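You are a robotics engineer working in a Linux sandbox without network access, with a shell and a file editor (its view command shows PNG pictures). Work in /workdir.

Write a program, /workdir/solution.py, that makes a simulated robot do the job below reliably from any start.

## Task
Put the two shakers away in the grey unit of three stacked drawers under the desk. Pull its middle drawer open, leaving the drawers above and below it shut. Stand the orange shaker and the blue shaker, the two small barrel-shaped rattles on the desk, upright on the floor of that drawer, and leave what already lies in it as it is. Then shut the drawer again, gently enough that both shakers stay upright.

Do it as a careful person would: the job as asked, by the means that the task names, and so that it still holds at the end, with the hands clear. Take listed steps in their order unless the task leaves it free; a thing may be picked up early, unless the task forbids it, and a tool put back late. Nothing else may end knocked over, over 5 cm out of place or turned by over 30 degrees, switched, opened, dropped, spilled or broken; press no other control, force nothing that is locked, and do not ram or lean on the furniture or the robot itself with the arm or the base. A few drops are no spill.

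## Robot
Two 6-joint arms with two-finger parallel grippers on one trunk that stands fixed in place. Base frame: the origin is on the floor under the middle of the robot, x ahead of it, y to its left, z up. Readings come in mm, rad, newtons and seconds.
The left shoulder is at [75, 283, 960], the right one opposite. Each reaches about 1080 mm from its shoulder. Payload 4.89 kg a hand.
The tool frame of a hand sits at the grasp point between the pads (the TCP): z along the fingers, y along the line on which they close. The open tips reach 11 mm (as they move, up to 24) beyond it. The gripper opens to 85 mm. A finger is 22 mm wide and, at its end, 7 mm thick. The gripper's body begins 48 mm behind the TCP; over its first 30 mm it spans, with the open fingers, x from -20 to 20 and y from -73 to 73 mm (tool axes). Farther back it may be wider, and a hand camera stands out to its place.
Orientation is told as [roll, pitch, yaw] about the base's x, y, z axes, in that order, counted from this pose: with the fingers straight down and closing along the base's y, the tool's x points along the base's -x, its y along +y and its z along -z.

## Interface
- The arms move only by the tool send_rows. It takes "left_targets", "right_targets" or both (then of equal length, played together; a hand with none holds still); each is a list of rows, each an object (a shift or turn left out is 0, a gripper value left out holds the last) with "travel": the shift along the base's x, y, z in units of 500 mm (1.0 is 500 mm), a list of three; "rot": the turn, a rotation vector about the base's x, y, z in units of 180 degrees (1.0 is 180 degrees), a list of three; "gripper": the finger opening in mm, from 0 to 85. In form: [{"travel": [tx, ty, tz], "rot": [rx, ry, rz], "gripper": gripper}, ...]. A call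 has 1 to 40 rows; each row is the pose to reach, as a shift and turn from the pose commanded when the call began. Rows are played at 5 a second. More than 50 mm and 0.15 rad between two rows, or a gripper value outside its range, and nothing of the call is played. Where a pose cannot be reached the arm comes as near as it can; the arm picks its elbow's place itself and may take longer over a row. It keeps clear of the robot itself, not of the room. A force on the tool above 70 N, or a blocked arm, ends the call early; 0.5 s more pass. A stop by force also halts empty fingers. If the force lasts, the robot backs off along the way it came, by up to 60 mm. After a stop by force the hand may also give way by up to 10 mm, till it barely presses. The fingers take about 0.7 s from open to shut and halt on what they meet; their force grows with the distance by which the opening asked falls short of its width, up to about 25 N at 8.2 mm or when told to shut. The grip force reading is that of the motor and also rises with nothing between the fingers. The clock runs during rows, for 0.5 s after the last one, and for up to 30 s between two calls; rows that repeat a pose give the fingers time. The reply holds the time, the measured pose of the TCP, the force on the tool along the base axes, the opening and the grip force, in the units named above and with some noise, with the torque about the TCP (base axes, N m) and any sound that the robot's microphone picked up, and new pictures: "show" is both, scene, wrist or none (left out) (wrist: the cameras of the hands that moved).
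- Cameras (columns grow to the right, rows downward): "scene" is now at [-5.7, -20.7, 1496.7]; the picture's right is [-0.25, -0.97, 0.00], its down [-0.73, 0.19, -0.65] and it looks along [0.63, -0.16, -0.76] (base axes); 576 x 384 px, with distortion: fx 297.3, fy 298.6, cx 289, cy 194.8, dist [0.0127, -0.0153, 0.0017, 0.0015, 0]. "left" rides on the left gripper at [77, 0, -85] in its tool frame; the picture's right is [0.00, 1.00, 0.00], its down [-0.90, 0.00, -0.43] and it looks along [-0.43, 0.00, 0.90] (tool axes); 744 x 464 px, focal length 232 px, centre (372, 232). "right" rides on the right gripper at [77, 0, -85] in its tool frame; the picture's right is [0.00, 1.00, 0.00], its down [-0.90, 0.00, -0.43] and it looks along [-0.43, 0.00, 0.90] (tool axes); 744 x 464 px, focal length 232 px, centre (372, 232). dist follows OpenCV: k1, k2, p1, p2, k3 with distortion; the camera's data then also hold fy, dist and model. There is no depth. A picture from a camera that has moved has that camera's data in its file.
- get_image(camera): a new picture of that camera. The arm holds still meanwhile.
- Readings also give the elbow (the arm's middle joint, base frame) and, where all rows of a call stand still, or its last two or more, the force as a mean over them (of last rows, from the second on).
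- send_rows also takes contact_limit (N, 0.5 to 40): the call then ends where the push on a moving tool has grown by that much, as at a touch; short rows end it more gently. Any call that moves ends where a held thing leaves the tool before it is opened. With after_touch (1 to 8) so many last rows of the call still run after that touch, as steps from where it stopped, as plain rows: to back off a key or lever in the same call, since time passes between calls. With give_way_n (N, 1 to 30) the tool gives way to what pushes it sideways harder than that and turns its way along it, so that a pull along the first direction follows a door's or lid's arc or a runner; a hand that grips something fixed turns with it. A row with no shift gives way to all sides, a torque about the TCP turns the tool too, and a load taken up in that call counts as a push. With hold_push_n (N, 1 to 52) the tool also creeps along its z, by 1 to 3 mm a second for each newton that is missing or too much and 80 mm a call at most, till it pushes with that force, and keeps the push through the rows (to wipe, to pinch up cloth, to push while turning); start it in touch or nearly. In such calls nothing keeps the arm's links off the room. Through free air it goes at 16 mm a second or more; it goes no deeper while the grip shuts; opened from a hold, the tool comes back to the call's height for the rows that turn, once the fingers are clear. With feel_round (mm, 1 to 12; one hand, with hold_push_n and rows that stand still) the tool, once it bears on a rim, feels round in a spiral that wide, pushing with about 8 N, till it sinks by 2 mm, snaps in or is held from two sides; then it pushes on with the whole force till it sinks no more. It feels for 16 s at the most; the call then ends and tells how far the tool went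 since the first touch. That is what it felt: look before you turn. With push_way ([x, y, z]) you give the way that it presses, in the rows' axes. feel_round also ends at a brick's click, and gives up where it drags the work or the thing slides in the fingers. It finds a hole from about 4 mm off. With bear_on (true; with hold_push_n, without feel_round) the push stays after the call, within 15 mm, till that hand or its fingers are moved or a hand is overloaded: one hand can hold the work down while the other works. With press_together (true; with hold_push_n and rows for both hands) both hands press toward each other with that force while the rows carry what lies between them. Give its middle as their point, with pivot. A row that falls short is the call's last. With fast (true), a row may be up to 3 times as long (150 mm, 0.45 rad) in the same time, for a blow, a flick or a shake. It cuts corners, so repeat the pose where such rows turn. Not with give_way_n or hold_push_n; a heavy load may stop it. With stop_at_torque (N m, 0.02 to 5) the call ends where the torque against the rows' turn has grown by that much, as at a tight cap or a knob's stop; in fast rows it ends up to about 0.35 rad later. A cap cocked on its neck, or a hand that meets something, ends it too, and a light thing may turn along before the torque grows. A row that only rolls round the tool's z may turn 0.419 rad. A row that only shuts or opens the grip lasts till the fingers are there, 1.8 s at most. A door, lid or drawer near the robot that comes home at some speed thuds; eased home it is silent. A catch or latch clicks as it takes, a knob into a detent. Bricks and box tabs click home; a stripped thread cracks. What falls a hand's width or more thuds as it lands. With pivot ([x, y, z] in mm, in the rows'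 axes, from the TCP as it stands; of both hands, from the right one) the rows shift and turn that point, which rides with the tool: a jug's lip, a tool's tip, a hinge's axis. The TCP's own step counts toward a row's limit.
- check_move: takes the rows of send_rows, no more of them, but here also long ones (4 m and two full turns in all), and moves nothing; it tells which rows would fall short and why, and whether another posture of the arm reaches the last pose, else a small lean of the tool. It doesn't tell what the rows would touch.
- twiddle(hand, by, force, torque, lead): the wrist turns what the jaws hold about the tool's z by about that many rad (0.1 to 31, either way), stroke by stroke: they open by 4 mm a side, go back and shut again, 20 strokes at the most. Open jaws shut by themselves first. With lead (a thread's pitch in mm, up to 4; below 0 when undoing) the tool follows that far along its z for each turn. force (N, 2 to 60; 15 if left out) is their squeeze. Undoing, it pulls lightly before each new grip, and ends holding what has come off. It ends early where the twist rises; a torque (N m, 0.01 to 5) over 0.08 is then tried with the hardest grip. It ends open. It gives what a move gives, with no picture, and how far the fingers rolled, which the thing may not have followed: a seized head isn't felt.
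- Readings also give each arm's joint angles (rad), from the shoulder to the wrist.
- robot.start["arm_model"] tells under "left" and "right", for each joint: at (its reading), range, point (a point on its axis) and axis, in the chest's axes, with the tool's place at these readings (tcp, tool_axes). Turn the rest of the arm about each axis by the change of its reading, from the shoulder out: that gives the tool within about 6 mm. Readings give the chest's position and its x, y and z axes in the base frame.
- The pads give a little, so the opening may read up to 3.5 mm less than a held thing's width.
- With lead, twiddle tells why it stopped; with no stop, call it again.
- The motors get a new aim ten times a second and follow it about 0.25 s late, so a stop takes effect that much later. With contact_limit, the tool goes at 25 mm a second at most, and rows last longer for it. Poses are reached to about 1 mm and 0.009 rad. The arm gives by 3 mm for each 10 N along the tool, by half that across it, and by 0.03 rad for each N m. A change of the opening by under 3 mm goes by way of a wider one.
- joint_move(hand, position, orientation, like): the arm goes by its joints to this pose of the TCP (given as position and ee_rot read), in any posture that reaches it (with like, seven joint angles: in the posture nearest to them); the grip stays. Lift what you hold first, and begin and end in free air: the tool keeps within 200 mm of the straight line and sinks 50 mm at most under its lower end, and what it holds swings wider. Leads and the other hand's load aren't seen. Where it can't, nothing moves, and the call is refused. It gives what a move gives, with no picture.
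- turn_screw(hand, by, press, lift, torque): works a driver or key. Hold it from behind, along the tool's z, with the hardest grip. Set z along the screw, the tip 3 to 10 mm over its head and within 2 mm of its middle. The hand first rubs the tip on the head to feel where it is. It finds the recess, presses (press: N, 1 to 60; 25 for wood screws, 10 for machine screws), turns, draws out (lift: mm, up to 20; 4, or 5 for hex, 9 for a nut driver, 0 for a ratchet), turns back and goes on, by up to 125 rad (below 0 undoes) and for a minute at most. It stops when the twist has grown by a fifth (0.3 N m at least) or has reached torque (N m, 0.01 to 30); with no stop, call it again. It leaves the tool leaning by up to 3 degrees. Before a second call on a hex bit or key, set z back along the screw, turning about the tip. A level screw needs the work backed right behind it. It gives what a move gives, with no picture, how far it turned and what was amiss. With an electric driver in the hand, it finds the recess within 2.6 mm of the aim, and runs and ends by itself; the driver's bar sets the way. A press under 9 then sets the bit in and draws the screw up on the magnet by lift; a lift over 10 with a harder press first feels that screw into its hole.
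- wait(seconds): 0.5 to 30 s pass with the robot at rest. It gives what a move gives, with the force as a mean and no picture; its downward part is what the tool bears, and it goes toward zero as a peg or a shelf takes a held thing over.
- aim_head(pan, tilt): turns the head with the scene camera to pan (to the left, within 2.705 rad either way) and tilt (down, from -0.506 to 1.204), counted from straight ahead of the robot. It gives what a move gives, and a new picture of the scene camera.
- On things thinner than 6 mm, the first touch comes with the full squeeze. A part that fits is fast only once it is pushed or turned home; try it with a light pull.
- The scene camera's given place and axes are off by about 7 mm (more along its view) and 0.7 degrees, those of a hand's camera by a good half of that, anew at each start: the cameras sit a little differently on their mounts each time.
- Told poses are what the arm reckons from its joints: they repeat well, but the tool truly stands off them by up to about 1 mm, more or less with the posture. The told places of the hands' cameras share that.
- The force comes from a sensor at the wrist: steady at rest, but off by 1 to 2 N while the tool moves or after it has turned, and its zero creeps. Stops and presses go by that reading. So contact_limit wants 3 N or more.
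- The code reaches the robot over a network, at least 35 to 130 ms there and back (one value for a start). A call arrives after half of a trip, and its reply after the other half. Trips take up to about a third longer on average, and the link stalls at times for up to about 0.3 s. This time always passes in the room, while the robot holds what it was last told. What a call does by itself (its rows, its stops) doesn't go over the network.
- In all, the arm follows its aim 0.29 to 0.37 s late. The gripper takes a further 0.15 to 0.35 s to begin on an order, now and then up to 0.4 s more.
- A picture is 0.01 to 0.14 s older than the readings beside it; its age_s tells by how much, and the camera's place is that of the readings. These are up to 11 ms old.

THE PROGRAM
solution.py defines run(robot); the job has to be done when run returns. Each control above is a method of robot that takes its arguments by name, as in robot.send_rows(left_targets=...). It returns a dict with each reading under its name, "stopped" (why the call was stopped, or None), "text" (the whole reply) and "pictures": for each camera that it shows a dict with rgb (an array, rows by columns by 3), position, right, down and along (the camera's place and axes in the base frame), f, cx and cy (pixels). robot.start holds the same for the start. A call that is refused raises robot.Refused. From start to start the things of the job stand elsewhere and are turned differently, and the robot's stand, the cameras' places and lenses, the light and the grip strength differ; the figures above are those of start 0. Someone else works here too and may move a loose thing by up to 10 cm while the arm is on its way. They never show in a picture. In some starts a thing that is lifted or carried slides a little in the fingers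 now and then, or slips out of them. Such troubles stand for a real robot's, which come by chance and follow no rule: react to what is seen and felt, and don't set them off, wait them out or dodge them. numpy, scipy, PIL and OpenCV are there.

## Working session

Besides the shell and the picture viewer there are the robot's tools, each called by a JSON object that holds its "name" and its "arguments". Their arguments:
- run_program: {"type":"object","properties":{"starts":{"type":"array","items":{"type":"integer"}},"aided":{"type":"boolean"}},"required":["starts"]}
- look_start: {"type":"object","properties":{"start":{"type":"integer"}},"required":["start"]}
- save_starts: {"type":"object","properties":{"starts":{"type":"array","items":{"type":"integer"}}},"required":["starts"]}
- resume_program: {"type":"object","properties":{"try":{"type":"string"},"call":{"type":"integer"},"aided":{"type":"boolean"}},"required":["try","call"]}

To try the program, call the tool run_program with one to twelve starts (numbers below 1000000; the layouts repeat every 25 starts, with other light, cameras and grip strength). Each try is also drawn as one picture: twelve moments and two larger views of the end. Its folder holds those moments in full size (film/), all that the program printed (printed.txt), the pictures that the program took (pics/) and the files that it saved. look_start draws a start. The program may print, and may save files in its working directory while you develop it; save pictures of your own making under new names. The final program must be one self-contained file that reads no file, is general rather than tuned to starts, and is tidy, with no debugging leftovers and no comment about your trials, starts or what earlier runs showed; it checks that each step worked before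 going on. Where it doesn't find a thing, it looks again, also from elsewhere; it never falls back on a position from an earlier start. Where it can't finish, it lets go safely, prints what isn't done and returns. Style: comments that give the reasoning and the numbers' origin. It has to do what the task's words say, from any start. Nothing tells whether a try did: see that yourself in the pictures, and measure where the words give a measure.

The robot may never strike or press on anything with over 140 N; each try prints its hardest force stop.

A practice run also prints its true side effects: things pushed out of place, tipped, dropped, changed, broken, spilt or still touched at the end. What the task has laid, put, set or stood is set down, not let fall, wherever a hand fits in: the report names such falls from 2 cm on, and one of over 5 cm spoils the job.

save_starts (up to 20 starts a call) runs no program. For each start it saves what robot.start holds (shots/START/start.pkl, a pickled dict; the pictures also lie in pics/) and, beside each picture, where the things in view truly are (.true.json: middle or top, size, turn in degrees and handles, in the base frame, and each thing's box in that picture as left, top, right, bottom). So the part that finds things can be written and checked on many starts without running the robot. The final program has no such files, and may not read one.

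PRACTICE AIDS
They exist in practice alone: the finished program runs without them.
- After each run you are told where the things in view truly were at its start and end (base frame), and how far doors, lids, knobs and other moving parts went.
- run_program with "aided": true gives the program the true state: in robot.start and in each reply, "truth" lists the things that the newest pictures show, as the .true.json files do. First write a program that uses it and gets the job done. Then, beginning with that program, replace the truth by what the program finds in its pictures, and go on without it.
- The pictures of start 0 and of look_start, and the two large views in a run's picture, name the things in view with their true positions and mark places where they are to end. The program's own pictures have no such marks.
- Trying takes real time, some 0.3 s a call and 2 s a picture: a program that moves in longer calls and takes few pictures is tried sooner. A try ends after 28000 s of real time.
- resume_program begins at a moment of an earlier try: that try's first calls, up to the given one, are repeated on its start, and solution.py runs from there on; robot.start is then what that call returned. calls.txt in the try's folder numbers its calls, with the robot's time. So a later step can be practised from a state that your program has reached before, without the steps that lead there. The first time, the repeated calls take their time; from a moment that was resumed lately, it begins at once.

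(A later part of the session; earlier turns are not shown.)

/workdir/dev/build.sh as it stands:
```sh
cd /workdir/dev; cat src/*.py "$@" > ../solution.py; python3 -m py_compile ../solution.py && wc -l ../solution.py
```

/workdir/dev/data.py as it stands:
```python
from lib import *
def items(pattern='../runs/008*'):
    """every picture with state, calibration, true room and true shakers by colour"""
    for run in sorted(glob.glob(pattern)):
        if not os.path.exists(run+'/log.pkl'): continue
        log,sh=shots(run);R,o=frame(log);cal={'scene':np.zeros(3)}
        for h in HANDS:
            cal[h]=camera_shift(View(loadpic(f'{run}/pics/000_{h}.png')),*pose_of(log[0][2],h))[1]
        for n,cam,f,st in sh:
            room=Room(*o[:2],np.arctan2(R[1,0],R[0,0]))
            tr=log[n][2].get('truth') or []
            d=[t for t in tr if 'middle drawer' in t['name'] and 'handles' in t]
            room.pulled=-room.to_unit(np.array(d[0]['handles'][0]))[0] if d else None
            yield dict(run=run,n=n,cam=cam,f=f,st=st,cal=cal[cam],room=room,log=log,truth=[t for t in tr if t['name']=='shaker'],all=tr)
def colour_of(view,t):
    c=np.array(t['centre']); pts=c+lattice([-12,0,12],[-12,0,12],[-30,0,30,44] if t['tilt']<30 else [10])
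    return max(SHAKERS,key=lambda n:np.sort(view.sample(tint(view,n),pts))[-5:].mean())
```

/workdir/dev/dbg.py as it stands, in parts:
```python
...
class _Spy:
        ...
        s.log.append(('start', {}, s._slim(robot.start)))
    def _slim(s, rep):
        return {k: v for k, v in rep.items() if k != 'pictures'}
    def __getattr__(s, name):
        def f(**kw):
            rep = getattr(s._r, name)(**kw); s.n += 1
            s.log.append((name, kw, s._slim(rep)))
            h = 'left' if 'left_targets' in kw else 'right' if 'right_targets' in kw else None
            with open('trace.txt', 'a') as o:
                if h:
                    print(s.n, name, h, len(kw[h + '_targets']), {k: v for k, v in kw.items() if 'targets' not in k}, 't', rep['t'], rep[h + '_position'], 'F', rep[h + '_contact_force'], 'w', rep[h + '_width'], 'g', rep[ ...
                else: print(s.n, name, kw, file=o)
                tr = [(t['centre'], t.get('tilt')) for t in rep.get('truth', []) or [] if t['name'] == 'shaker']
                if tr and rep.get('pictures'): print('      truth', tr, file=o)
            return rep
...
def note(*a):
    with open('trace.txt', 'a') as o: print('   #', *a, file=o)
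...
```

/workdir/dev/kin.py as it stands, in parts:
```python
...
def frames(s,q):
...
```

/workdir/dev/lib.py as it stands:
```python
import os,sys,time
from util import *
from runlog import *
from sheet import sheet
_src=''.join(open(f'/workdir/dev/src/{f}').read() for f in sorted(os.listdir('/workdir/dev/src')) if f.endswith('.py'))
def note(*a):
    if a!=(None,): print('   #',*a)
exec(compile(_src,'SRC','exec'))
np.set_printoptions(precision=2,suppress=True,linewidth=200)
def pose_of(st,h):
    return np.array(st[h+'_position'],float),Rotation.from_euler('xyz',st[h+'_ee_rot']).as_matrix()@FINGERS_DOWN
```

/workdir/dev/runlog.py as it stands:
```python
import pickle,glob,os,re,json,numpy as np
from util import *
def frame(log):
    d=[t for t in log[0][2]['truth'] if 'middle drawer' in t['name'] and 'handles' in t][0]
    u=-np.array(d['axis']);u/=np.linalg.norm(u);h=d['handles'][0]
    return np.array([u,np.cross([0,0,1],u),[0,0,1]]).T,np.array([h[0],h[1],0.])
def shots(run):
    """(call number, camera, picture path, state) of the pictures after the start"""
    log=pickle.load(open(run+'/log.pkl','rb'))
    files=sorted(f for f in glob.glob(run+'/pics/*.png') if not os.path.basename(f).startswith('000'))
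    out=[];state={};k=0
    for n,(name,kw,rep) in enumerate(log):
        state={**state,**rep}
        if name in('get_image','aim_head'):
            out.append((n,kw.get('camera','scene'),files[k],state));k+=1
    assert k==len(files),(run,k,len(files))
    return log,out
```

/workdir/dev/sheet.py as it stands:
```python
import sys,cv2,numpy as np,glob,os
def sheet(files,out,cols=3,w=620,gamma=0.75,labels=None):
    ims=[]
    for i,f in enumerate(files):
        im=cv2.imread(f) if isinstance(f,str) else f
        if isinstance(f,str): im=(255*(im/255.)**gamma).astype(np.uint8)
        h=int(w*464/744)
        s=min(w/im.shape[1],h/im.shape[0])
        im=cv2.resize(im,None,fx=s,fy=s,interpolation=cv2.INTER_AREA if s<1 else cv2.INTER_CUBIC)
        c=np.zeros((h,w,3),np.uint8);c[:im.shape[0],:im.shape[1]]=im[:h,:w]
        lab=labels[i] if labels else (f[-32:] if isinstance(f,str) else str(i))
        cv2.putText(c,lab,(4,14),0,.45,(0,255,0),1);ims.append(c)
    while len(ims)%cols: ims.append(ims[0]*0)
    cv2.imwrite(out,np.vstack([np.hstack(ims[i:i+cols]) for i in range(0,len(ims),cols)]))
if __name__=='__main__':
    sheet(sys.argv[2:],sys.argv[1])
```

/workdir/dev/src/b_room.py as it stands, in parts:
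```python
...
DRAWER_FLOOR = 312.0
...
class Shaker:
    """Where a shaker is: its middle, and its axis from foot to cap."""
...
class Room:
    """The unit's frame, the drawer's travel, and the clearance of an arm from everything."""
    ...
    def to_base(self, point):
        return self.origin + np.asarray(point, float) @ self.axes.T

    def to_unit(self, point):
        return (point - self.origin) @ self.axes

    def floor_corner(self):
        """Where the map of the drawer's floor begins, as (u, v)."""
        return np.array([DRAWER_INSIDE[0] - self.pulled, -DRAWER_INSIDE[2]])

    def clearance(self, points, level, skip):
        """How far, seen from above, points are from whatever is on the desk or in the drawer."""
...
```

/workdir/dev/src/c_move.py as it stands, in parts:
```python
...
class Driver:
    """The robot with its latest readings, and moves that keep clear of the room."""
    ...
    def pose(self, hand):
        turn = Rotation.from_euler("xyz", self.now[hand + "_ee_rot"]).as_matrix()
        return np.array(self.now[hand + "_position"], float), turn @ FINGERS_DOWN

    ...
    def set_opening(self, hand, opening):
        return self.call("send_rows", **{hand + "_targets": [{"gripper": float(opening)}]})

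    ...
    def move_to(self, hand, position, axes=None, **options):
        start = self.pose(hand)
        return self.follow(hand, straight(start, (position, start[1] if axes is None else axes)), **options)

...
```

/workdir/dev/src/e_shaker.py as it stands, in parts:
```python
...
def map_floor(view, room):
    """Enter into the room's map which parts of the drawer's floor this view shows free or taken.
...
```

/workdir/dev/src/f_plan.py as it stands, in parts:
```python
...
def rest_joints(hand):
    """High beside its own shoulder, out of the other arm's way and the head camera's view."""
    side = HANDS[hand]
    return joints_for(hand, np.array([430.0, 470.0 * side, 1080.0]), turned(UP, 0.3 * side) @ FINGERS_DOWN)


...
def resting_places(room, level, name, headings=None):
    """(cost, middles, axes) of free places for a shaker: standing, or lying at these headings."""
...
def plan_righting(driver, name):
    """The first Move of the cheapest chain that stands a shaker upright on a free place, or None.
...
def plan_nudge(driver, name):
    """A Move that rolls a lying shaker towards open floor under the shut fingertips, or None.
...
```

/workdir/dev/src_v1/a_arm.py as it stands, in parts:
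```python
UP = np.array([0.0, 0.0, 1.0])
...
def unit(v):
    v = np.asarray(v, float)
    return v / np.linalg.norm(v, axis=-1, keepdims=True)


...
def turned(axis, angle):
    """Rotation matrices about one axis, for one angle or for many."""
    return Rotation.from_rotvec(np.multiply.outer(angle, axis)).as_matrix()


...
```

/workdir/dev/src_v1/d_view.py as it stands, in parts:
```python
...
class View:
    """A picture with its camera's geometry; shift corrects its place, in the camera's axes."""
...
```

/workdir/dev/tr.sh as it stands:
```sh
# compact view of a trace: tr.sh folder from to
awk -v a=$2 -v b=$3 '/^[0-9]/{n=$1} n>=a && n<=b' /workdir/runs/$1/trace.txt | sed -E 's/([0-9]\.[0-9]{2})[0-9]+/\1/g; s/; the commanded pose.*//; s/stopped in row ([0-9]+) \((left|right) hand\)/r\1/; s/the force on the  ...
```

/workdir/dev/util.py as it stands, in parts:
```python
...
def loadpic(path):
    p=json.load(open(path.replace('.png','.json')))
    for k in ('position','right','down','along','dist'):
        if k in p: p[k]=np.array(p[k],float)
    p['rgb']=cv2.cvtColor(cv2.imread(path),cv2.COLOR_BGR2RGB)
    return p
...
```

{"name": "run_program", "arguments": {"starts": [43,44,45,46], "aided": true}}

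```text
start 43: the program ran to its end; ended at 179 s after 62 calls; force stops 0; side effects: none; picture: runs/010_start43/film.png
truly, at the start (base frame, mm): middle drawer unit drawer middle [883.0, 303.0, 349.0], slid to 0.0 (shut 0.0, open 405.0); shaker middle [904.0, 242.0, 795.0], turned 86.0 degrees; shaker middle [915.0, 52.0, 795.0], turned -139.0 degrees; marker middle [820.0, 464.0, 757.0], turned -41.0 degrees; drive middle [798.0, 571.0, 808.0], turned -45.0 degrees; pen middle [675.0, 610.0, 754.0], turned -48.0 degrees; charger switch middle [899.0, 455.0, 780.0], turned to -12.0 degrees (shut -12.0, open 12.0); drive middle [827.0, 601.0, 808.0], turned -45.0 degrees; copy button middle [716.0, 663.0, 805.0], slid to -0.0 (shut 0.0, open 2.0); drive rack middle [827.0, 601.0, 765.0], turned -45.0 degrees; battery charger middle [942.0, 461.0, 765.0], turned -45.0 degrees; drive middle [857.0, 631.0, 808.0], turned -45.0 degrees; dock switch middle [661.0, 717.0, 806.0], turned to -12.0 degrees (shut -12.0, open 12.0); battery middle [974.0, 384.0, 757.0], turned -37.0 degrees; drive dock middle [709.0, 709.0, 777.0], turned -45.0 degrees; battery middle [990.0, 354.0, 757.0], turned -59.0 degrees
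truly, at the end (base frame, mm): middle drawer unit drawer middle [883.0, 303.0, 349.0], slid to -0.0 (shut 0.0, open 405.0); pen middle [675.0, 610.0, 754.0], turned -48.0 degrees; dock switch middle [661.0, 717.0, 806.0], turned to -12.0 degrees (shut -12.0, open 12.0)
truly, parts that move: middle drawer unit drawer slides from 0 (shut) to 405 (open) mm: 0 at the start, 0 to 359.4 on the way, -0 at the end; charger switch turns from -12 (shut) to 12 (open) degrees: -12 at the start, -12 to -12 on the way, -12 at the end; copy button slides from 0 (shut) to 2 (open) mm: -0 at the start, -0 to -0 on the way, -0 at the end; dock switch turns from -12 (shut) to 12 (open) degrees: -12 at the start, -12 to -12 on the way, -12 at the end; top drawer unit drawer slides from 0 (shut) to 405 (open) mm: 0 at the start, 0 to 0 on the way, 0 at the end; bottom drawer unit drawer slides from 0 (shut) to 405 (open) mm: 0 at the start, 0 to 0 on the way, 0 at the end; second spring contact slides from 0 (shut) to 4 (open) mm: -0 at the start, -0 to -0 on the way, -0 at the end; first spring contact slides from 0 (shut) to 4 (open) mm: -0 at the start, -0 to -0 on the way, -0 at the end
Both shakers stand in the middle drawer, and it is shut.

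start 44: the program ran to its end; ended at 181 s after 61 calls; force stops 0; side effects: none; picture: runs/010_start44/film.png
truly, at the start (base frame, mm): middle drawer unit drawer middle [918.0, 268.0, 349.0], slid to 0.0 (shut 0.0, open 405.0); shaker middle [612.0, 336.0, 795.0], turned 7.0 degrees; shaker middle [1062.0, 93.0, 795.0], turned 167.0 degrees; pen middle [710.0, 575.0, 754.0], turned -48.0 degrees; drive middle [833.0, 536.0, 808.0], turned -45.0 degrees; copy button middle [752.0, 627.0, 805.0], slid to -0.0 (shut 0.0, open 2.0); marker middle [855.0, 429.0, 757.0], turned -41.0 degrees; dock switch middle [696.0, 682.0, 806.0], turned to -12.0 degrees (shut -12.0, open 12.0); drive middle [863.0, 566.0, 808.0], turned -45.0 degrees
truly, at the end (base frame, mm): middle drawer unit drawer middle [918.0, 268.0, 349.0], slid to 0.0 (shut 0.0, open 405.0); microphone switch middle [513.0, 846.0, 866.0], turned to -12.0 degrees (shut -12.0, open 12.0); pen middle [710.0, 575.0, 754.0], turned -48.0 degrees
truly, parts that move: middle drawer unit drawer slides from 0 (shut) to 405 (open) mm: 0 at the start, 0 to 359.9 on the way, 0 at the end; copy button slides from 0 (shut) to 2 (open) mm: -0 at the start, -0 to -0 on the way, -0 at the end; dock switch turns from -12 (shut) to 12 (open) degrees: -12 at the start, -12 to -12 on the way, -12 at the end; microphone switch turns from -12 (shut) to 12 (open) degrees: -12 at the start, -12 to -12 on the way, -12 at the end; top drawer unit drawer slides from 0 (shut) to 405 (open) mm: 0 at the start, 0 to 0 on the way, 0 at the end; bottom drawer unit drawer slides from 0 (shut) to 405 (open) mm: 0 at the start, 0 to 0 on the way, 0 at the end; charger switch turns from -12 (shut)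 to 12 (open) degrees: -12 at the start, -12 to -12 on the way, -12 at the end
Both shakers stand in the middle drawer, and it is shut.

start 45: the program ran to its end; ended at 164 s after 61 calls; force stops 0; side effects: none; picture: runs/010_start45/film.png
truly, at the start (base frame, mm): middle drawer unit drawer middle [883.0, 303.0, 349.0], slid to 0.0 (shut 0.0, open 405.0); shaker middle [769.0, 438.0, 795.0], turned 45.0 degrees; shaker middle [827.0, 376.0, 795.0], turned -92.0 degrees; pen middle [675.0, 610.0, 754.0], turned -48.0 degrees; dock switch middle [661.0, 717.0, 806.0], turned to -12.0 degrees (shut -12.0, open 12.0); drive middle [798.0, 571.0, 808.0], turned -45.0 degrees; drive dock middle [709.0, 709.0, 777.0], turned -45.0 degrees; marker middle [820.0, 464.0, 757.0], turned -41.0 degrees; drive middle [827.0, 601.0, 808.0], turned -45.0 degrees; drive rack middle [827.0, 601.0, 765.0], turned -45.0 degrees; drive middle [857.0, 631.0, 808.0], turned -45.0 degrees
truly, at the end (base frame, mm): middle drawer unit drawer middle [883.0, 303.0, 349.0], slid to -0.0 (shut 0.0, open 405.0); pen middle [675.0, 610.0, 754.0], turned -48.0 degrees
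truly, parts that move: middle drawer unit drawer slides from 0 (shut) to 405 (open) mm: 0 at the start, 0 to 360.4 on the way, -0 at the end; dock switch turns from -12 (shut) to 12 (open) degrees: -12 at the start, -12 to -12 on the way, -12 at the end; top drawer unit drawer slides from 0 (shut) to 405 (open) mm: 0 at the start, 0 to 0 on the way, 0 at the end; bottom drawer unit drawer slides from 0 (shut) to 405 (open) mm: 0 at the start, 0 to 0 on the way, 0 at the end; charger switch turns from -12 (shut) to 12 (open) degrees: -12 at the start, -12 to -12 on the way, -12 at the end; copy button slides from 0 (shut) to 2 (open) mm: -0 at the start, -0 to -0 on the way, -0 at the end; first spring contact slides from 0 (shut) to 4 (open) mm: -0 at the start, -0 to -0 on the way, -0 at the end; second spring contact slides from 0 (shut) to 4 (open) mm: -0 at the start, -0 to -0 on the way, -0 at the end
Both shakers stand in the middle drawer, and it is shut.

start 46: the program ran to its end; ended at 183 s after 61 calls; force stops 0; side effects: none; picture: runs/010_start46/film.png
truly, at the start (base frame, mm): middle drawer unit drawer middle [883.0, 232.0, 349.0], slid to 0.0 (shut 0.0, open 405.0); shaker middle [817.0, 263.0, 795.0], turned 113.0 degrees; shaker middle [962.0, 199.0, 795.0], turned -84.0 degrees; drive middle [798.0, 501.0, 808.0], turned -45.0 degrees; marker middle [820.0, 393.0, 757.0], turned -41.0 degrees; drive middle [827.0, 530.0, 808.0], turned -45.0 degrees; pen middle [675.0, 539.0, 754.0], turned -48.0 degrees; charger switch middle [899.0, 384.0, 780.0], turned to -12.0 degrees (shut -12.0, open 12.0); copy button middle [716.0, 592.0, 805.0], slid to -0.0 (shut 0.0, open 2.0); drive rack middle [827.0, 530.0,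 765.0], turned -45.0 degrees; drive middle [857.0, 560.0, 808.0], turned -45.0 degrees; first spring contact middle [923.0, 399.0, 776.0], slid to -0.0 (shut 0.0, open 4.0); second spring contact middle [951.0, 371.0, 776.0], slid to -0.0 (shut 0.0, open 4.0); battery charger middle [942.0, 391.0, 765.0], turned -45.0 degrees; dock switch middle [661.0, 647.0, 806.0], turned to -12.0 degrees (shut -12.0, open 12.0); drive dock middle [709.0, 638.0, 777.0], turned -45.0 degrees
truly, at the end (base frame, mm): middle drawer unit drawer middle [883.0, 232.0, 349.0], slid to -0.0 (shut 0.0, open 405.0); shaker middle [867.0, 144.0, 357.0], turned -52.0 degrees; shaker middle [899.0, 315.0, 357.0], turned -85.0 degrees; dock switch middle [661.0, 647.0, 806.0], turned to -12.0 degrees (shut -12.0, open 12.0); pen middle [675.0, 539.0, 754.0], turned -48.0 degrees; drive dock middle [709.0, 638.0, 777.0], turned -45.0 degrees
truly, parts that move: middle drawer unit drawer slides from 0 (shut) to 405 (open) mm: 0 at the start, 0 to 385.4 on the way, -0 at the end; charger switch turns from -12 (shut) to 12 (open) degrees: -12 at the start, -12 to -12 on the way, -12 at the end; copy button slides from 0 (shut) to 2 (open) mm: -0 at the start, -0 to -0 on the way, -0 at the end; first spring contact slides from 0 (shut) to 4 (open) mm: -0 at the start, -0 to -0 on the way, -0 at the end; second spring contact slides from 0 (shut) to 4 (open) mm: -0 at the start, -0 to -0 on the way, -0 at the end; dock switch turns from -12 (shut) to 12 (open) degrees: -12 at the start, -12 to -12 on the way, -12 at the end; top drawer unit drawer slides from 0 (shut) to 405 (open) mm: 0 at the start, 0 to 0 on the way, 0 at the end; bottom drawer unit drawer slides from 0 (shut) to 405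 (open) mm: 0 at the start, 0 to 0 on the way, 0 at the end
Both shakers stand in the middle drawer, and it is shut.
```

```bash
cd /workdir/dev; ls ../runs | tail -6; sh tr.sh 010_start43 0 70; for s in 44 45 46; do echo == $s; grep -E '#' ../runs/010_start$s/trace.txt | grep -E 'slide|LOST|down|cpu|TOUCH|MISS|shut|label' | cut -c1-150; done
```

```text
008_start42
009_start36
010_start43
010_start44
010_start45
010_start46
   # unit 0.57 [745.01 167.6    0.8 ]
   # eye [-330.   -0.  600.] right
1 left 9 t 4.4 [429.9, 470.2, 1079.2] F [1.1, -0.1, 0.3] w 85.2 g 0.2 
2 right 13 t 7.8 [594, 13.8, 593.2] F [1.9, 0.9, 1.1] w 85.2 g 0.0 
3 pic 'right'}
      truth [([904, 242, 795], 0), ([915, 52, 795], 0)]
   # unit 0.86 [731.2  152.34   0.78]
   # bar grip 0.76 left [ -4.17 -30.   372.32] [ 0.69  0.   -0.72] 360.0
4 right 24 t 15.9 [429.6, -470.3, 1079.7] F [0, -0.4, 0.2] w 85.2 g 0.0 
5 left 21 t 23.7 [847, 55.8, 1004.4] F [-0.2, 2.4, -0.4] w 33.6 g 0.1 
6 left 21 t 28.6 [710.1, 89.5, 430.1] F [-0.4, 1.8, -0.3] w 33.6 g 0.1 
7 pic 'left'}
      truth [([904, 242, 795], 0), ([915, 52, 795], 0)]
   # bar 0.89 -0.03
8 right 3 t 30.1 [429.9, -470, 1080.3] F [-0.7, -0.3, -0.2] w 85.2 g 0.0 
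9 left 8 {'cl': 8} t 34.1 [749.3, 128.4, 371.9] F [-1.1, -0.4, 0.6] w 33.6 g 0.2 
10 left 1 t 35.6 [748.6, 127.3, 370.9] F [-1.9, -2.7, 0.9] w 11.5 g 37.4 
11 left 6 t 37.6 [737, 115.6, 371.1] F [6.1, 0.3, 0.4] w 11.5 g 38.7 
12 left 20 {'give_way_n': 5} t 42.3 [494, -126, 371.2] F [3.6, -0.2, 0] w 11.5 g 37.8 
   # pulled [-360.05   -2.62   -1.12] [ 3.6 -0.2  0. ]
13 left 1 t 44.2 [494, -126.1, 371.2] F [-0.9, 0.2, -0.2] w 34.0 g 0.1 
14 left 5 t 45.9 [471.2, -149.7, 404.7] F [-0.2, -0.1, -0.3] w 34.0 g 0.1 
   # eye [-150.05   -0.    660.  ] left
15 left 27 t 52.6 [578.8, 1.2, 565.7] F [0.8, -4.7, -1.6] w 85.2 g 0.1 
16 pic 'left'}
      truth [([904, 242, 795], 0), ([915, 52, 795], 0)]
   # spots 77 set()
   # eye [ -40.   -0. 1130.] left
17 left 15 t 56.7 [696.6, 117.9, 1015.4] F [-0.4, -3.5, -1.8] w 85.2 g 0.0 
18 pic 'left'}
      truth [([904, 242, 795], 0), ([915, 52, 795], 0)]
   # fit blue (0.8, [58, -200, 795]) (0.16, [102, -257, 771])
   # fit orange (0.72, [185, -62, 795]) (0.31, [205, -65, 771])
   # transfer orange left 0.0 -1.22 -2.41 [-220.05  -52.    367.  ]
19 left 29 t 67.6 [905.8, 238.9, 904.8] F [0.4, -2.7, 1] w 85.2 g 0.0 
20 pic 'left'}
      truth [([904, 242, 795], 0), ([915, 52, 795], 0)]
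   # fit orange (0.78, [184, -58, 795]) (0.08, [236, -27, 771])
   # near 50.0 [-3.39  1.99  0.  ] 1.0
21 left 6 {'cl': 6} t 70.8 [901.7, 240.3, 854.6] F [0.1, 0.7, -0.1] w 85.2 g 0.1 
22 pic 'left'}
      truth [([904, 242, 795], 0), ([915, 52, 795], 0)]
   # fit orange (0.9, [183, -59, 795]) (0.21, [208, -59, 771])
   # near 0 [-3.07  0.89  0.  ] 1.0
23 left 6 {'cl': 6} t 74.0 [902.3, 240.4, 805.5] F [-0.3, -0.1, 0.2] w 85.2 g 0.0 
24 left 1 t 76.1 [902.4, 240.4, 805.7] F [-0.2, -0.2, 0] w 41.5 g 37.5 
25 pic 'left'}
      truth [([903, 242, 795], 0), ([915, 52, 795], 0)]
26 left 27 t 82.4 [799.1, 132.8, 824.6] F [1, -2.5, -3.3] w 41.5 g 37.3 
27 pic 'left'}
      truth [([799, 133, 814], 1), ([915, 52, 795], 0)]
   # slide ((0.84), (1.70)) 0.72 1.79
28 left 15 t 86.2 [612.4, -40, 426.4] F [0.5, -2.8, -3.2] w 41.5 g 37.7 
29 left 17 {'cl': 4} t 89.8 [612.5, -40.3, 367.6] F [0.2, -0.3, 0.7] w 41.5 g 37.5 STOP r15: touch
   # down 0.60 True
30 left 1 t 91.1 [612.4, -39.5, 367.5] F [0.1, 0.2, 0.3] w 66.5 g 0.1 
31 left 9 t 93.7 [612.3, -39.7, 518] F [0.1, 0.7, -0.9] w 66.5 g 0.1 
   # eye [-150.05   -0.    660.  ] left
32 left 5 t 95.5 [578.7, 1.3, 565.1] F [-0.5, 0.3, -0.7] w 85.2 g 0.0 
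33 pic 'left'}
      truth [([613, -40, 357], 0), ([915, 52, 795], 0)]
   # fit orange (0.39, [-219, -53, 357]) (0.08, [-261, -38, 333])
   # spots 39 set()
   # eye [ -40.   -0. 1130.] left
34 left 15 t 99.7 [697.1, 117.9, 1015.4] F [-1.2, 1, -0.2] w 85.2 g 0.1 
35 pic 'left'}
      truth [([613, -40, 357], 0), ([915, 52, 795], 0)]
   # fit blue (0.83, [59, -201, 795]) (0.14, [95, -264, 771])
   # transfer blue left -12.0 -0.78 -0.99 [-248.05   46.    367.  ]
   # transfer blue left -12.0 -0.75 -1.03 [-248.05   46.    367.  ]
   # transfer blue left -12.0 -0.73 -1.07 [-248.05   46.    367.  ]
   # transfer blue right -24.0 -0.63 -2.75 [-94.05 -38.   367.  ]
36 left 25 t 107.9 [430.1, 470.4, 1080.1] F [-0.8, 2.3, 1.8] w 85.2 g 0.1 
37 right 22 t 113.1 [886.8, 22.4, 896.7] F [1, 0.8, 0] w 85.2 g 0.1 
38 pic 'right'}
      truth [([613, -40, 357], 0), ([915, 52, 795], 0)]
   # fit blue (0.78, [60, -200, 795]) (0.11, [47, -197, 771])
   # near 50.0 [-0.14  2.26  0.  ] 1.0
39 right 6 {'cl': 6} t 116.4 [899.4, 38.3, 850.9] F [0.4, -0.3, 0.1] w 85.2 g 0.2 
40 pic 'right'}
      truth [([613, -40, 357], 0), ([915, 52, 795], 0)]
   # fit blue (0.74, [60, -200, 795]) (0.12, [47, -197, 771])
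   # near 0 [0.18 2.01 0.  ] 1.0
41 right 6 {'cl': 6} t 119.6 [915, 52.8, 804.4] F [-0.2, 0.3, 0] w 85.2 g 0.1 
42 right 1 t 122.2 [914.7, 52.7, 804.7] F [0.1, -0.1, -0.3] w 42.4 g 37.5 
43 pic 'right'}
      truth [([613, -40, 357], 0), ([915, 52, 795], 0)]
44 right 8 t 124.6 [811.3, 122.6, 825] F [-0.7, -0.7, -0.9] w 42.4 g 37.6 
45 pic 'right'}
      truth [([613, -40, 357], 0), ([812, 122, 815], 0)]
   # slide ((0.40), (3)) 0.64 0.20
46 right 14 t 128.2 [691.2, 59.2, 426.2] F [-1, -0.5, -0.7] w 42.0 g 36.7 
47 right 17 {'cl': 4} t 131.9 [691.2, 59.2, 366.5] F [0.3, 0.2, 0.1] w 42.0 g 37.0 STOP r15: touch
   # down -0.5 True
48 right 1 t 133.4 [691.1, 59.1, 366.5] F [0, -0.2, -0.2] w 66.5 g 0.1 
49 right 9 t 135.9 [691.4, 58.6, 516] F [0, -0.2, -0.7] w 66.5 g 0.0 
   # eye [-200.05    0.    660.  ] right
50 right 7 t 138.3 [652.7, 51.6, 574] F [0.3, 0.2, -0.9] w 85.2 g 0.0 
51 pic 'right'}
      truth [([613, -40, 357], 0), ([692, 58, 357], 0)]
   # fit blue (0.59, [-95, -38, 357]) (0.15, [-48, -68, 333])
   # fit orange (0.59, [-220, -53, 357]) (0.09, [-200, -90, 333])
   # spots 24 set()
52 right 24 t 144.6 [430.2, -469.7, 1078.8] F [-0.7, -0.8, -0.9] w 85.2 g 0.2 
53 left 33 t 153.1 [471.4, -148.6, 403.6] F [-1.9, 4.1, 1.6] w 34.4 g 0.0 
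54 pic 'left'}
      truth [([613, -40, 357], 0), ([692, 58, 357], 0)]
   # bar 0.93 0.87
55 left 6 {'cl': 8} t 155.9 [494.7, -125.3, 370.9] F [0.4, -0.1, -0.2] w 34.4 g 0.1 
56 left 1 t 157.4 [494.2, -125.5, 370.5] F [-1.7, -1.6, -0.5] w 11.5 g 37.5 
57 left 23 {'give_way_n': 5} t 162.7 [730.9, 110.3, 370.5] F [-3, -1.4, -0.2] w 11.5 g 38.1 
58 left 15 {'cl': 10} t 165.7 [748.6, 127.9, 370.4] F [-3.3, -1.6, 0.1] w 11.5 g 37.2 STOP r12: touch
   # shut 0.49 True
59 left 1 t 167.1 [749.3, 127.3, 372.3] F [0.1, 0, 0.5] w 34.0 g 0.0 
60 left 6 t 169.0 [709.7, 87.1, 428.5] F [0.4, 0.6, -0.5] w 34.0 g 0.1 
61 pic 'left'}
      truth [([867, 214, 357], 0), ([946, 312, 357], 0)]
   # bar 0.90 1.13
62 left 31 t 178.5 [430.4, 469.7, 1080.1] F [1.5, -1.7, 0.9] w 85.2 g 0.0 
   # cpu 22.26
== 44
   # slide (np.float64(0.7557436009808793), np.float64(-1.1000000000000227)) 0.7717581855196144 -1.2000000000000455
   # down -0.6000000000000227 True
   # slide (np.float64(0.7064308369658125), np.float64(1.6000000000000227)) 0.6008108159581781 1.5
   # down 0.39999999999997726 True
   # shut 0.7688948424315695 True
   # cpu 24.037753218
== 45
   # slide (np.float64(0.6253569772379557), np.float64(0.5)) 0.5686212146506847 -3.6000000000000227
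   # down -0.19999999999998863 True
   # slide (np.float64(0.5974227538817549), np.float64(-0.5)) 0.5873253537825758 1.0
   # down -0.30000000000001137 True
   # shut 1.1012595678911734 True
   # cpu 19.348667765
== 46
   # slide (np.float64(0.8441070688961597), np.float64(-0.20000000000004547)) 0.7906469634230913 -1.7999999999999545
   # down -0.19999999999998863 True
   # slide (np.float64(0.49750317415277523), np.float64(0.2999999999999545)) 0.6397134531423012 0.20000000000004547
   # down 0.19999999999998863 True
   # shut 0.39763695006973515 True
   # cpu 21.090320842
```

View /workdir/runs/010_start43/film.png

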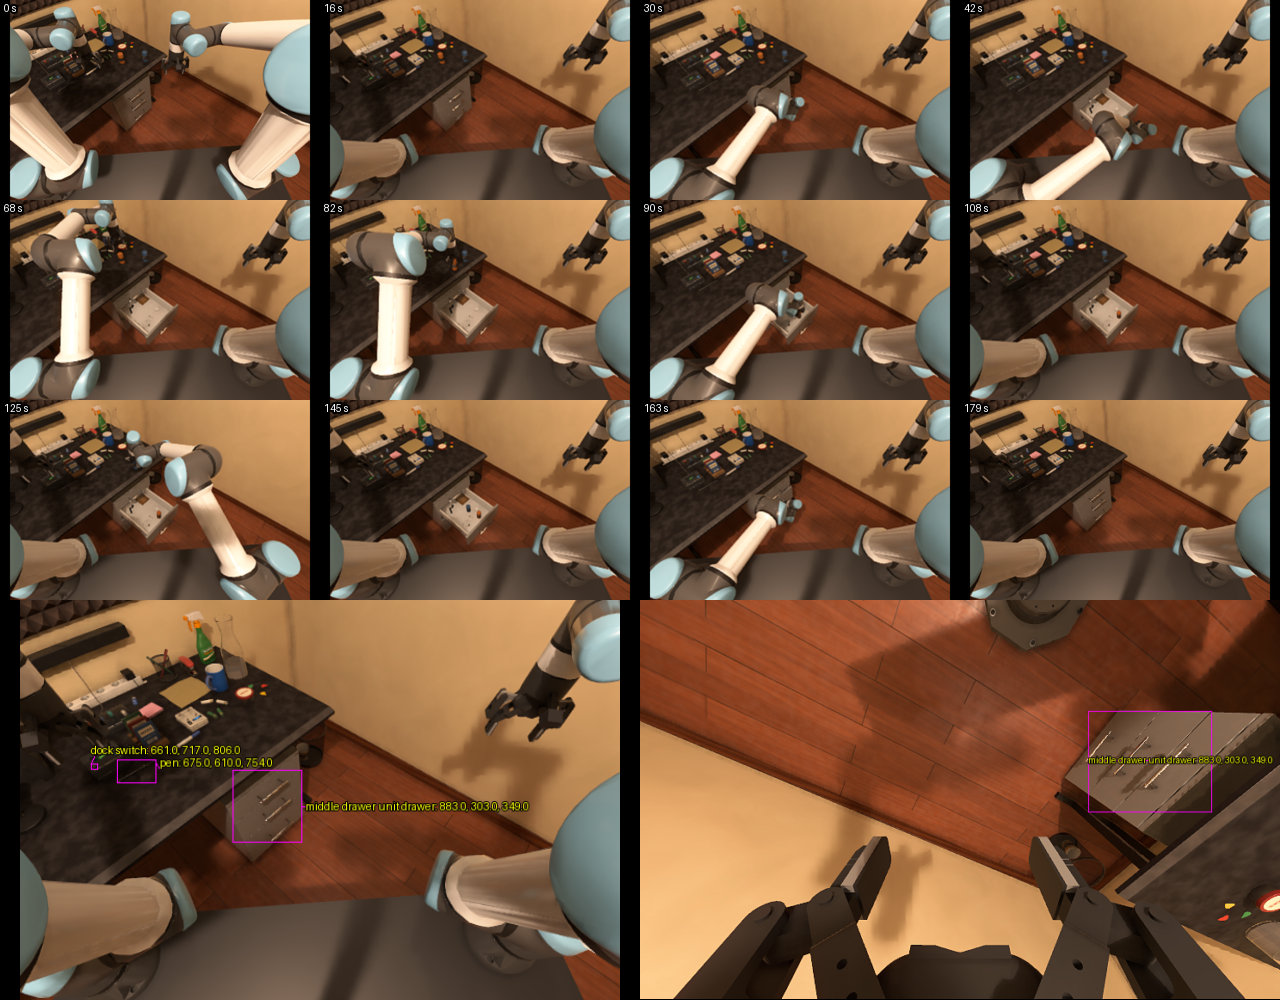

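```bash
cd /workdir/dev; cat > t_right.py <<'EOF'
from data import *
import sys,copy
class Fake(Driver):
    def __init__(s, room):
        s.room=room; s.random=np.random.default_rng(0)
    def joints(s,hand): return rest_joints(hand)
import lib
quiet=len(sys.argv)<4
if quiet: lib.note=lambda *a:None
def rooms(pattern):
    seen=set()
    for it in items(pattern):
        if it['run'] in seen or it['cam']=='scene' or not it['room'].pulled or it['room'].pulled<250: continue
        seen.add(it['run']); room=it['room']
        map_floor(View(loadpic(it['f']),it['cal']),room)
        yield it['run'],room
if __name__=='__main__':
  rng=np.random.default_rng(1); N=int(sys.argv[2])
  for run,room in rooms(sys.argv[1]):
    d=Fake(room); res=[]; t0=time.process_time(); calls=0
    for k in range(N):
        room.shakers={}
        if k%2:
            c,m,a=resting_places(room,DRAWER_FLOOR,None); room.shakers['blue']=Shaker(m[rng.integers(min(20,len(m)))])
        while True:
            u=rng.uniform(room.floor_corner()[0]+21,-10); v=rng.uniform(-143,143); h=rng.uniform(0,2*np.pi)
            s=Shaker(room.to_base([u,v,DRAWER_FLOOR+21]),turned(UP,h)[:,0])
            pts=s.centre+np.outer([-30,0,30],s.axis)
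            loc=room.to_unit(pts)
            if (room.clearance(pts,DRAWER_FLOOR,'orange')>6).all() and np.abs(loc[:,1]).max()<143 and loc[:,0].min()>room.floor_corner()[0]+21: break
        room.shakers['orange']=s; seq=''
        for step in range(7):
            s=room.shakers['orange']; calls+=1
            m=plan_righting(d,'orange')
            if m:
                turn=m.frames[-1]@m.frames[0].T
                s=Shaker(m.positions[-1]+turn@(s.centre-m.positions[0]),turn@s.axis); room.shakers['orange']=s
                if s.upright: seq+='U'; break
                seq+='L'
            else:
                m=plan_nudge(d,'orange')
                if not m: seq+='X'; break
                s.centre+=(m.positions[-1]-m.positions[0])/2; seq+='n'
        res.append(seq+('' if seq[-1]=='U' else f'({u:.0f},{v:.0f},{np.degrees(h-room.yaw)%360:.0f})'))
    print(run[8:],room.origin[:2].round(),round(np.degrees(room.yaw)),round(room.pulled),' '.join(res),f'{(time.process_time()-t0)/calls:.1f}s',flush=True)
EOF
(timeout 560 python3 t_right.py '../runs/010*' 6 > /tmp/r1.txt 2>&1 &) ; timeout 560 python3 t_right.py '../runs/008_start3[2-6]' 6; cat /tmp/r1.txt
```

```text
008_start32 [674.  40.] 0 331 U LU U nnnnnnn(-73,12,100) nnnLU nnLLU 3.2s
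008_start33 [766.  46.] 45 385 nnLU nnnnLU U LU LU U 4.9s
008_start34 [767. 116.] 45 360 LU LU LU LU U LU 7.0s
008_start35 [767.  45.] 45 383 LU LU U LU LU nnLU 5.5s
008_start36 [802.  81.] 45 362 nLU LU nnnLU LU nnLU LU 4.3s
010_start43 [731. 151.] 45 359 nnLU LU U LU LU LU 6.1s
010_start44 [767. 116.] 45 361 U LU LU LU LU U 6.7s
010_start45 [731. 151.] 45 361 LU LU LU LU U LU 7.5s
010_start46 [731.  81.] 45 385 LU LU U LU LU nLLU 7.0s
```

```bash
cd /workdir/dev; cat > x_drop.py <<'EOF'


# ======== practice only: stage a fallen shaker by opening the hand above the drawer
_follow = Driver.follow
_state = {'n': 0}
def _staged(self, hand, path, step=40.0, opening=None, **options):
    if step == 45:
        _state['n'] += 1
        rng = np.random.default_rng(int(abs(self.now['t']) * 1000))
        if _state.setdefault('which', 1 + int(rng.random() < 0.5)) == _state['n']:
            k = np.argmax(path[0][:, 2] < rng.uniform(520, 700))
            _follow(self, hand, (path[0][:k], path[1][:k]), step)
            p, f = self.pose(hand)
            tip = rng.normal(0, 1, 3) * [1, 1, 0]
            self.move_to(hand, p, turned(unit(tip), 0.3) @ f)
            self.set_opening(hand, 60)
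            self.set_opening(hand, 0)
            note('STAGED', self.room.to_unit(p))
            return 'staged'
    return _follow(self, hand, path, step, opening, **options)
Driver.follow = _staged
EOF
python3 - <<'EOF'
import re
p='/workdir/dev/dbg.py'
s=open(p).read()
s=s.replace("""tr = [(t['centre'], t.get('tilt')) for t in rep.get('truth', []) or [] if t['name'] == 'shaker']""",
"""tr = [(s.unit(t['centre']), t.get('tilt')) for t in rep.get('truth', []) or [] if t['name'] == 'shaker']""")
s=s.replace("""    def _slim(s, rep):""","""    def unit(s, c):
        d = [t for t in s.start['truth'] if 'middle drawer' in t['name'] and 'handles' in t]
        if not d: return c
        return Room(*d[0]['handles'][0][:2], np.arctan2(-d[0]['axis'][1], -d[0]['axis'][0])).to_unit(np.array(c, float)).round().tolist()
    def _slim(s, rep):""")
open(p,'w').write(s)
EOF
sh build.sh x_drop.py dbg.py
```

```text
1578 ../solution.py
```

{"name": "run_program", "arguments": {"starts": [47,48,49,50], "aided": true}}

```text
start 47: the program ran to its end; ended at 267 s after 100 calls; force stops 0; side effects: shaker was let fall 4 cm into its place; picture: runs/011_start47/film.png
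truly, at the start (base frame, mm): middle drawer unit drawer middle [847.0, 268.0, 349.0], slid to 0.0 (shut 0.0, open 405.0); shaker middle [792.0, 229.0, 795.0], turned -152.0 degrees; shaker middle [958.0, -40.0, 795.0], turned -24.0 degrees; drive middle [762.0, 536.0, 808.0], turned -45.0 degrees; marker middle [784.0, 429.0, 757.0], turned -41.0 degrees; pen middle [640.0, 575.0, 754.0], turned -48.0 degrees; copy button middle [681.0, 627.0, 805.0], slid to -0.0 (shut 0.0, open 2.0); drive middle [792.0, 566.0, 808.0], turned -45.0 degrees; charger switch middle [864.0, 420.0, 780.0], turned to -12.0 degrees (shut -12.0, open 12.0); drive rack middle [792.0, 566.0, 765.0], turned -45.0 degrees; dock switch middle [625.0, 682.0, 806.0], turned to -12.0 degrees (shut -12.0, open 12.0); drive middle [822.0, 595.0, 808.0], turned -45.0 degrees; drive dock middle [674.0, 674.0, 777.0], turned -45.0 degrees; battery charger middle [907.0, 426.0, 765.0], turned -45.0 degrees; battery middle [938.0, 348.0, 757.0], turned -37.0 degrees
truly, at the end (base frame, mm): middle drawer unit drawer middle [847.0, 268.0, 349.0], slid to -0.0 (shut 0.0, open 405.0); shaker middle [864.0, 147.0, 357.0], turned 37.0 degrees; pen middle [640.0, 575.0, 754.0], turned -48.0 degrees; microphone switch middle [443.0, 846.0, 866.0], turned to -12.0 degrees (shut -12.0, open 12.0); drive middle [762.0, 536.0, 808.0], turned -45.0 degrees; drive dock middle [674.0, 674.0, 777.0], turned -45.0 degrees
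truly, parts that move: middle drawer unit drawer slides from 0 (shut) to 405 (open) mm: 0 at the start, 0 to 384.2 on the way, -0 at the end; copy button slides from 0 (shut) to 2 (open) mm: -0 at the start, -0 to -0 on the way, -0 at the end; charger switch turns from -12 (shut) to 12 (open) degrees: -12 at the start, -12 to -12 on the way, -12 at the end; dock switch turns from -12 (shut) to 12 (open) degrees: -12 at the start, -12 to -12 on the way, -12 at the end; top drawer unit drawer slides from 0 (shut) to 405 (open) mm: 0 at the start, 0 to 0 on the way, 0 at the end; bottom drawer unit drawer slides from 0 (shut) to 405 (open) mm: 0 at the start, 0 to 0 on the way, 0 at the end; second spring contact slides from 0 (shut) to 4 (open) mm: -0 at the start, -0 to -0 on the way, -0 at the end; first spring contact slides from 0 (shut) to 4 (open) mm: -0 at the start, -0 to -0 on the way, -0 at the end
Both shakers stand in the middle drawer, and it is shut.

start 48: the program ran to its end; ended at 1618 s after 350 calls; force stops 0; side effects: shaker orange tipped; picture: runs/011_start48/film.png
truly, at the start (base frame, mm): middle drawer unit drawer middle [847.0, 268.0, 349.0], slid to 0.0 (shut 0.0, open 405.0); shaker middle [745.0, 338.0, 795.0], turned -55.0 degrees; shaker middle [1006.0, -23.0, 795.0], turned 83.0 degrees; marker middle [784.0, 429.0, 757.0], turned -41.0 degrees; drive middle [762.0, 536.0, 808.0], turned -45.0 degrees; pen middle [640.0, 575.0, 754.0], turned -48.0 degrees; charger switch middle [864.0, 420.0, 780.0], turned to -12.0 degrees (shut -12.0, open 12.0); drive middle [792.0, 566.0, 808.0], turned -45.0 degrees; copy button middle [681.0, 627.0, 805.0], slid to -0.0 (shut 0.0, open 2.0); battery charger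 middle [907.0, 426.0, 765.0], turned -45.0 degrees; drive rack middle [792.0, 566.0, 765.0], turned -45.0 degrees; battery middle [938.0, 348.0, 757.0], turned -37.0 degrees; battery middle [955.0, 318.0, 757.0], turned -59.0 degrees
truly, at the end (base frame, mm): middle drawer unit drawer middle [847.0, 268.0, 349.0], slid to -0.0 (shut 0.0, open 405.0); shaker middle [908.0, 197.0, 356.0], turned 82.0 degrees; shaker middle [1006.0, -23.0, 795.0], turned 83.0 degrees; pen middle [640.0, 575.0, 754.0], turned -48.0 degrees; microphone switch middle [443.0, 846.0, 866.0], turned to -12.0 degrees (shut -12.0, open 12.0); drive middle [762.0, 536.0, 808.0], turned -45.0 degrees; drive dock middle [674.0, 674.0, 777.0], turned -45.0 degrees
truly, parts that move: middle drawer unit drawer slides from 0 (shut) to 405 (open) mm: 0 at the start, 0 to 384 on the way, -0 at the end; charger switch turns from -12 (shut) to 12 (open) degrees: -12 at the start, -12 to -12 on the way, -12 at the end; copy button slides from 0 (shut) to 2 (open) mm: -0 at the start, -0 to -0 on the way, -0 at the end; top drawer unit drawer slides from 0 (shut) to 405 (open) mm: 0 at the start, 0 to 0 on the way, 0 at the end; bottom drawer unit drawer slides from 0 (shut) to 405 (open) mm: 0 at the start, 0 to 0 on the way, 0 at the end; dock switch turns from -12 (shut) to 12 (open) degrees: -12 at the start, -12 to -12 on the way, -12 at the end; first spring contact slides from 0 (shut) to 4 (open) mm: -0 at the start, -0 to -0 on the way, -0 at the end; second spring contact slides from 0 (shut) to 4 (open) mm: -0 at the start, -0 to -0 on the way, -0 at the end
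Not done: the orange shaker does not stand in the drawer; the blue shaker does not stand in the drawer

start 49: the program ran to its end; ended at 731 s after 404 calls; force stops 0; side effects: shaker blue tipped; shaker blue was dropped, not set down; shaker was let fall 26 cm into its place; picture: runs/011_start49/film.png
truly, at the start (base frame, mm): middle drawer unit drawer middle [918.0, 268.0, 349.0], slid to 0.0 (shut 0.0, open 405.0); shaker middle [899.0, 156.0, 795.0], turned 97.0 degrees; shaker middle [733.0, 168.0, 795.0], turned 146.0 degrees; marker middle [855.0, 429.0, 757.0], turned -41.0 degrees; drive middle [833.0, 536.0, 808.0], turned -45.0 degrees; charger switch middle [934.0, 420.0, 780.0], turned to -12.0 degrees (shut -12.0, open 12.0); pen middle [710.0, 575.0, 754.0], turned -48.0 degrees; drive middle [863.0, 566.0, 808.0], turned -45.0 degrees; copy button middle [752.0, 627.0, 805.0], slid to -0.0 (shut 0.0, open 2.0); drive rack middle [863.0, 566.0, 765.0], turned -45.0 degrees; drive middle [892.0, 595.0, 808.0], turned -45.0 degrees; battery charger middle [978.0, 426.0, 765.0], turned -45.0 degrees; dock switch middle [696.0, 682.0, 806.0], turned to -12.0 degrees (shut -12.0, open 12.0); battery middle [1009.0, 348.0, 757.0], turned -37.0 degrees; drive dock middle [744.0, 674.0, 777.0], turned -45.0 degrees; battery middle [1026.0, 318.0, 757.0], turned -59.0 degrees
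truly, at the end (base frame, mm): middle drawer unit drawer middle [918.0, 268.0, 349.0], slid to -0.0 (shut 0.0, open 405.0); microphone switch middle [513.0, 846.0, 866.0], turned to -12.0 degrees (shut -12.0, open 12.0); pen middle [710.0, 575.0, 754.0], turned -48.0 degrees
truly, parts that move: middle drawer unit drawer slides from 0 (shut) to 405 (open) mm: 0 at the start, 0 to 360.9 on the way, -0 at the end; charger switch turns from -12 (shut) to 12 (open) degrees: -12 at the start, -12 to -12 on the way, -12 at the end; copy button slides from 0 (shut) to 2 (open) mm: -0 at the start, -0 to -0 on the way, -0 at the end; dock switch turns from -12 (shut) to 12 (open) degrees: -12 at the start, -12 to -12 on the way, -12 at the end; top drawer unit drawer slides from 0 (shut) to 405 (open) mm: 0 at the start, 0 to 0 on the way, -0 at the end; bottom drawer unit drawer slides from 0 (shut) to 405 (open) mm: 0 at the start, 0 to 0 on the way, 0 at the end; second spring contact slides from 0 (shut) to 4 (open) mm: -0 at the start, -0 to -0 on the way, -0 at the end; first spring contact slides from 0 (shut) to 4 (open) mm: -0 at the start, -0 to -0 on the way, -0 at the end
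Not done: the blue shaker does not stand in the drawer

start 50: the program ran to its end; ended at 380 s after 138 calls; force stops 0; side effects: shaker blue was dropped, not set down; shaker was let fall 7 cm into its place; picture: runs/011_start50/film.png
truly, at the start (base frame, mm): middle drawer unit drawer middle [918.0, 197.0, 349.0], slid to 0.0 (shut 0.0, open 405.0); shaker middle [764.0, 100.0, 795.0], turned 78.0 degrees; shaker middle [1018.0, 66.0, 795.0], turned -26.0 degrees; drive middle [833.0, 465.0, 808.0], turned -45.0 degrees; copy button middle [752.0, 557.0, 805.0], slid to -0.0 (shut 0.0, open 2.0); pen middle [710.0, 504.0, 754.0], turned -48.0 degrees; drive middle [863.0, 495.0, 808.0], turned -45.0 degrees; marker middle [855.0, 358.0, 757.0], turned -41.0 degrees; dock switch middle [696.0, 611.0, 806.0], turned to -12.0 degrees (shut -12.0, open 12.0); drive middle [892.0, 525.0, 808.0], turned -45.0 degrees; drive rack middle [863.0, 495.0, 765.0], turned -45.0 degrees; drive dock middle [744.0, 603.0, 777.0], turned -45.0 degrees; charger switch middle [934.0, 349.0, 780.0], turned to -12.0 degrees (shut -12.0, open 12.0); first spring contact middle [958.0, 364.0, 776.0], slid to -0.0 (shut 0.0, open 4.0); second spring contact middle [986.0, 336.0, 776.0], slid to -0.0 (shut 0.0, open 4.0); battery charger middle [978.0, 355.0, 765.0], turned -45.0 degrees
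truly, at the end (base frame, mm): middle drawer unit drawer middle [918.0, 197.0, 349.0], slid to 0.0 (shut 0.0, open 405.0); shaker middle [915.0, 314.0, 357.0], turned -34.0 degrees; shaker middle [996.0, 234.0, 357.0], turned 65.0 degrees; microphone switch middle [513.0, 775.0, 866.0], turned to -12.0 degrees (shut -12.0, open 12.0); microphone middle [520.0, 803.0, 862.0], turned -45.0 degrees; pen middle [710.0, 504.0, 754.0], turned -48.0 degrees
truly, parts that move: middle drawer unit drawer slides from 0 (shut) to 405 (open) mm: 0 at the start, 0 to 385.6 on the way, 0 at the end; copy button slides from 0 (shut) to 2 (open) mm: -0 at the start, -0 to -0 on the way, -0 at the end; dock switch turns from -12 (shut) to 12 (open) degrees: -12 at the start, -12 to -12 on the way, -12 at the end; charger switch turns from -12 (shut) to 12 (open) degrees: -12 at the start, -12 to -12 on the way, -12 at the end; first spring contact slides from 0 (shut) to 4 (open) mm: -0 at the start, -0 to -0 on the way, -0 at the end; second spring contact slides from 0 (shut) to 4 (open) mm: -0 at the start, -0 to -0 on the way, -0 at the end; top drawer unit drawer slides from 0 (shut) to 405 (open) mm: 0 at the start, 0 to 0 on the way, 0 at the end; bottom drawer unit drawer slides from 0 (shut) to 405 (open) mm: 0 at the start, 0 to 0 on the way, 0 at the end
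Both shakers stand in the middle drawer, and it is shut.
```

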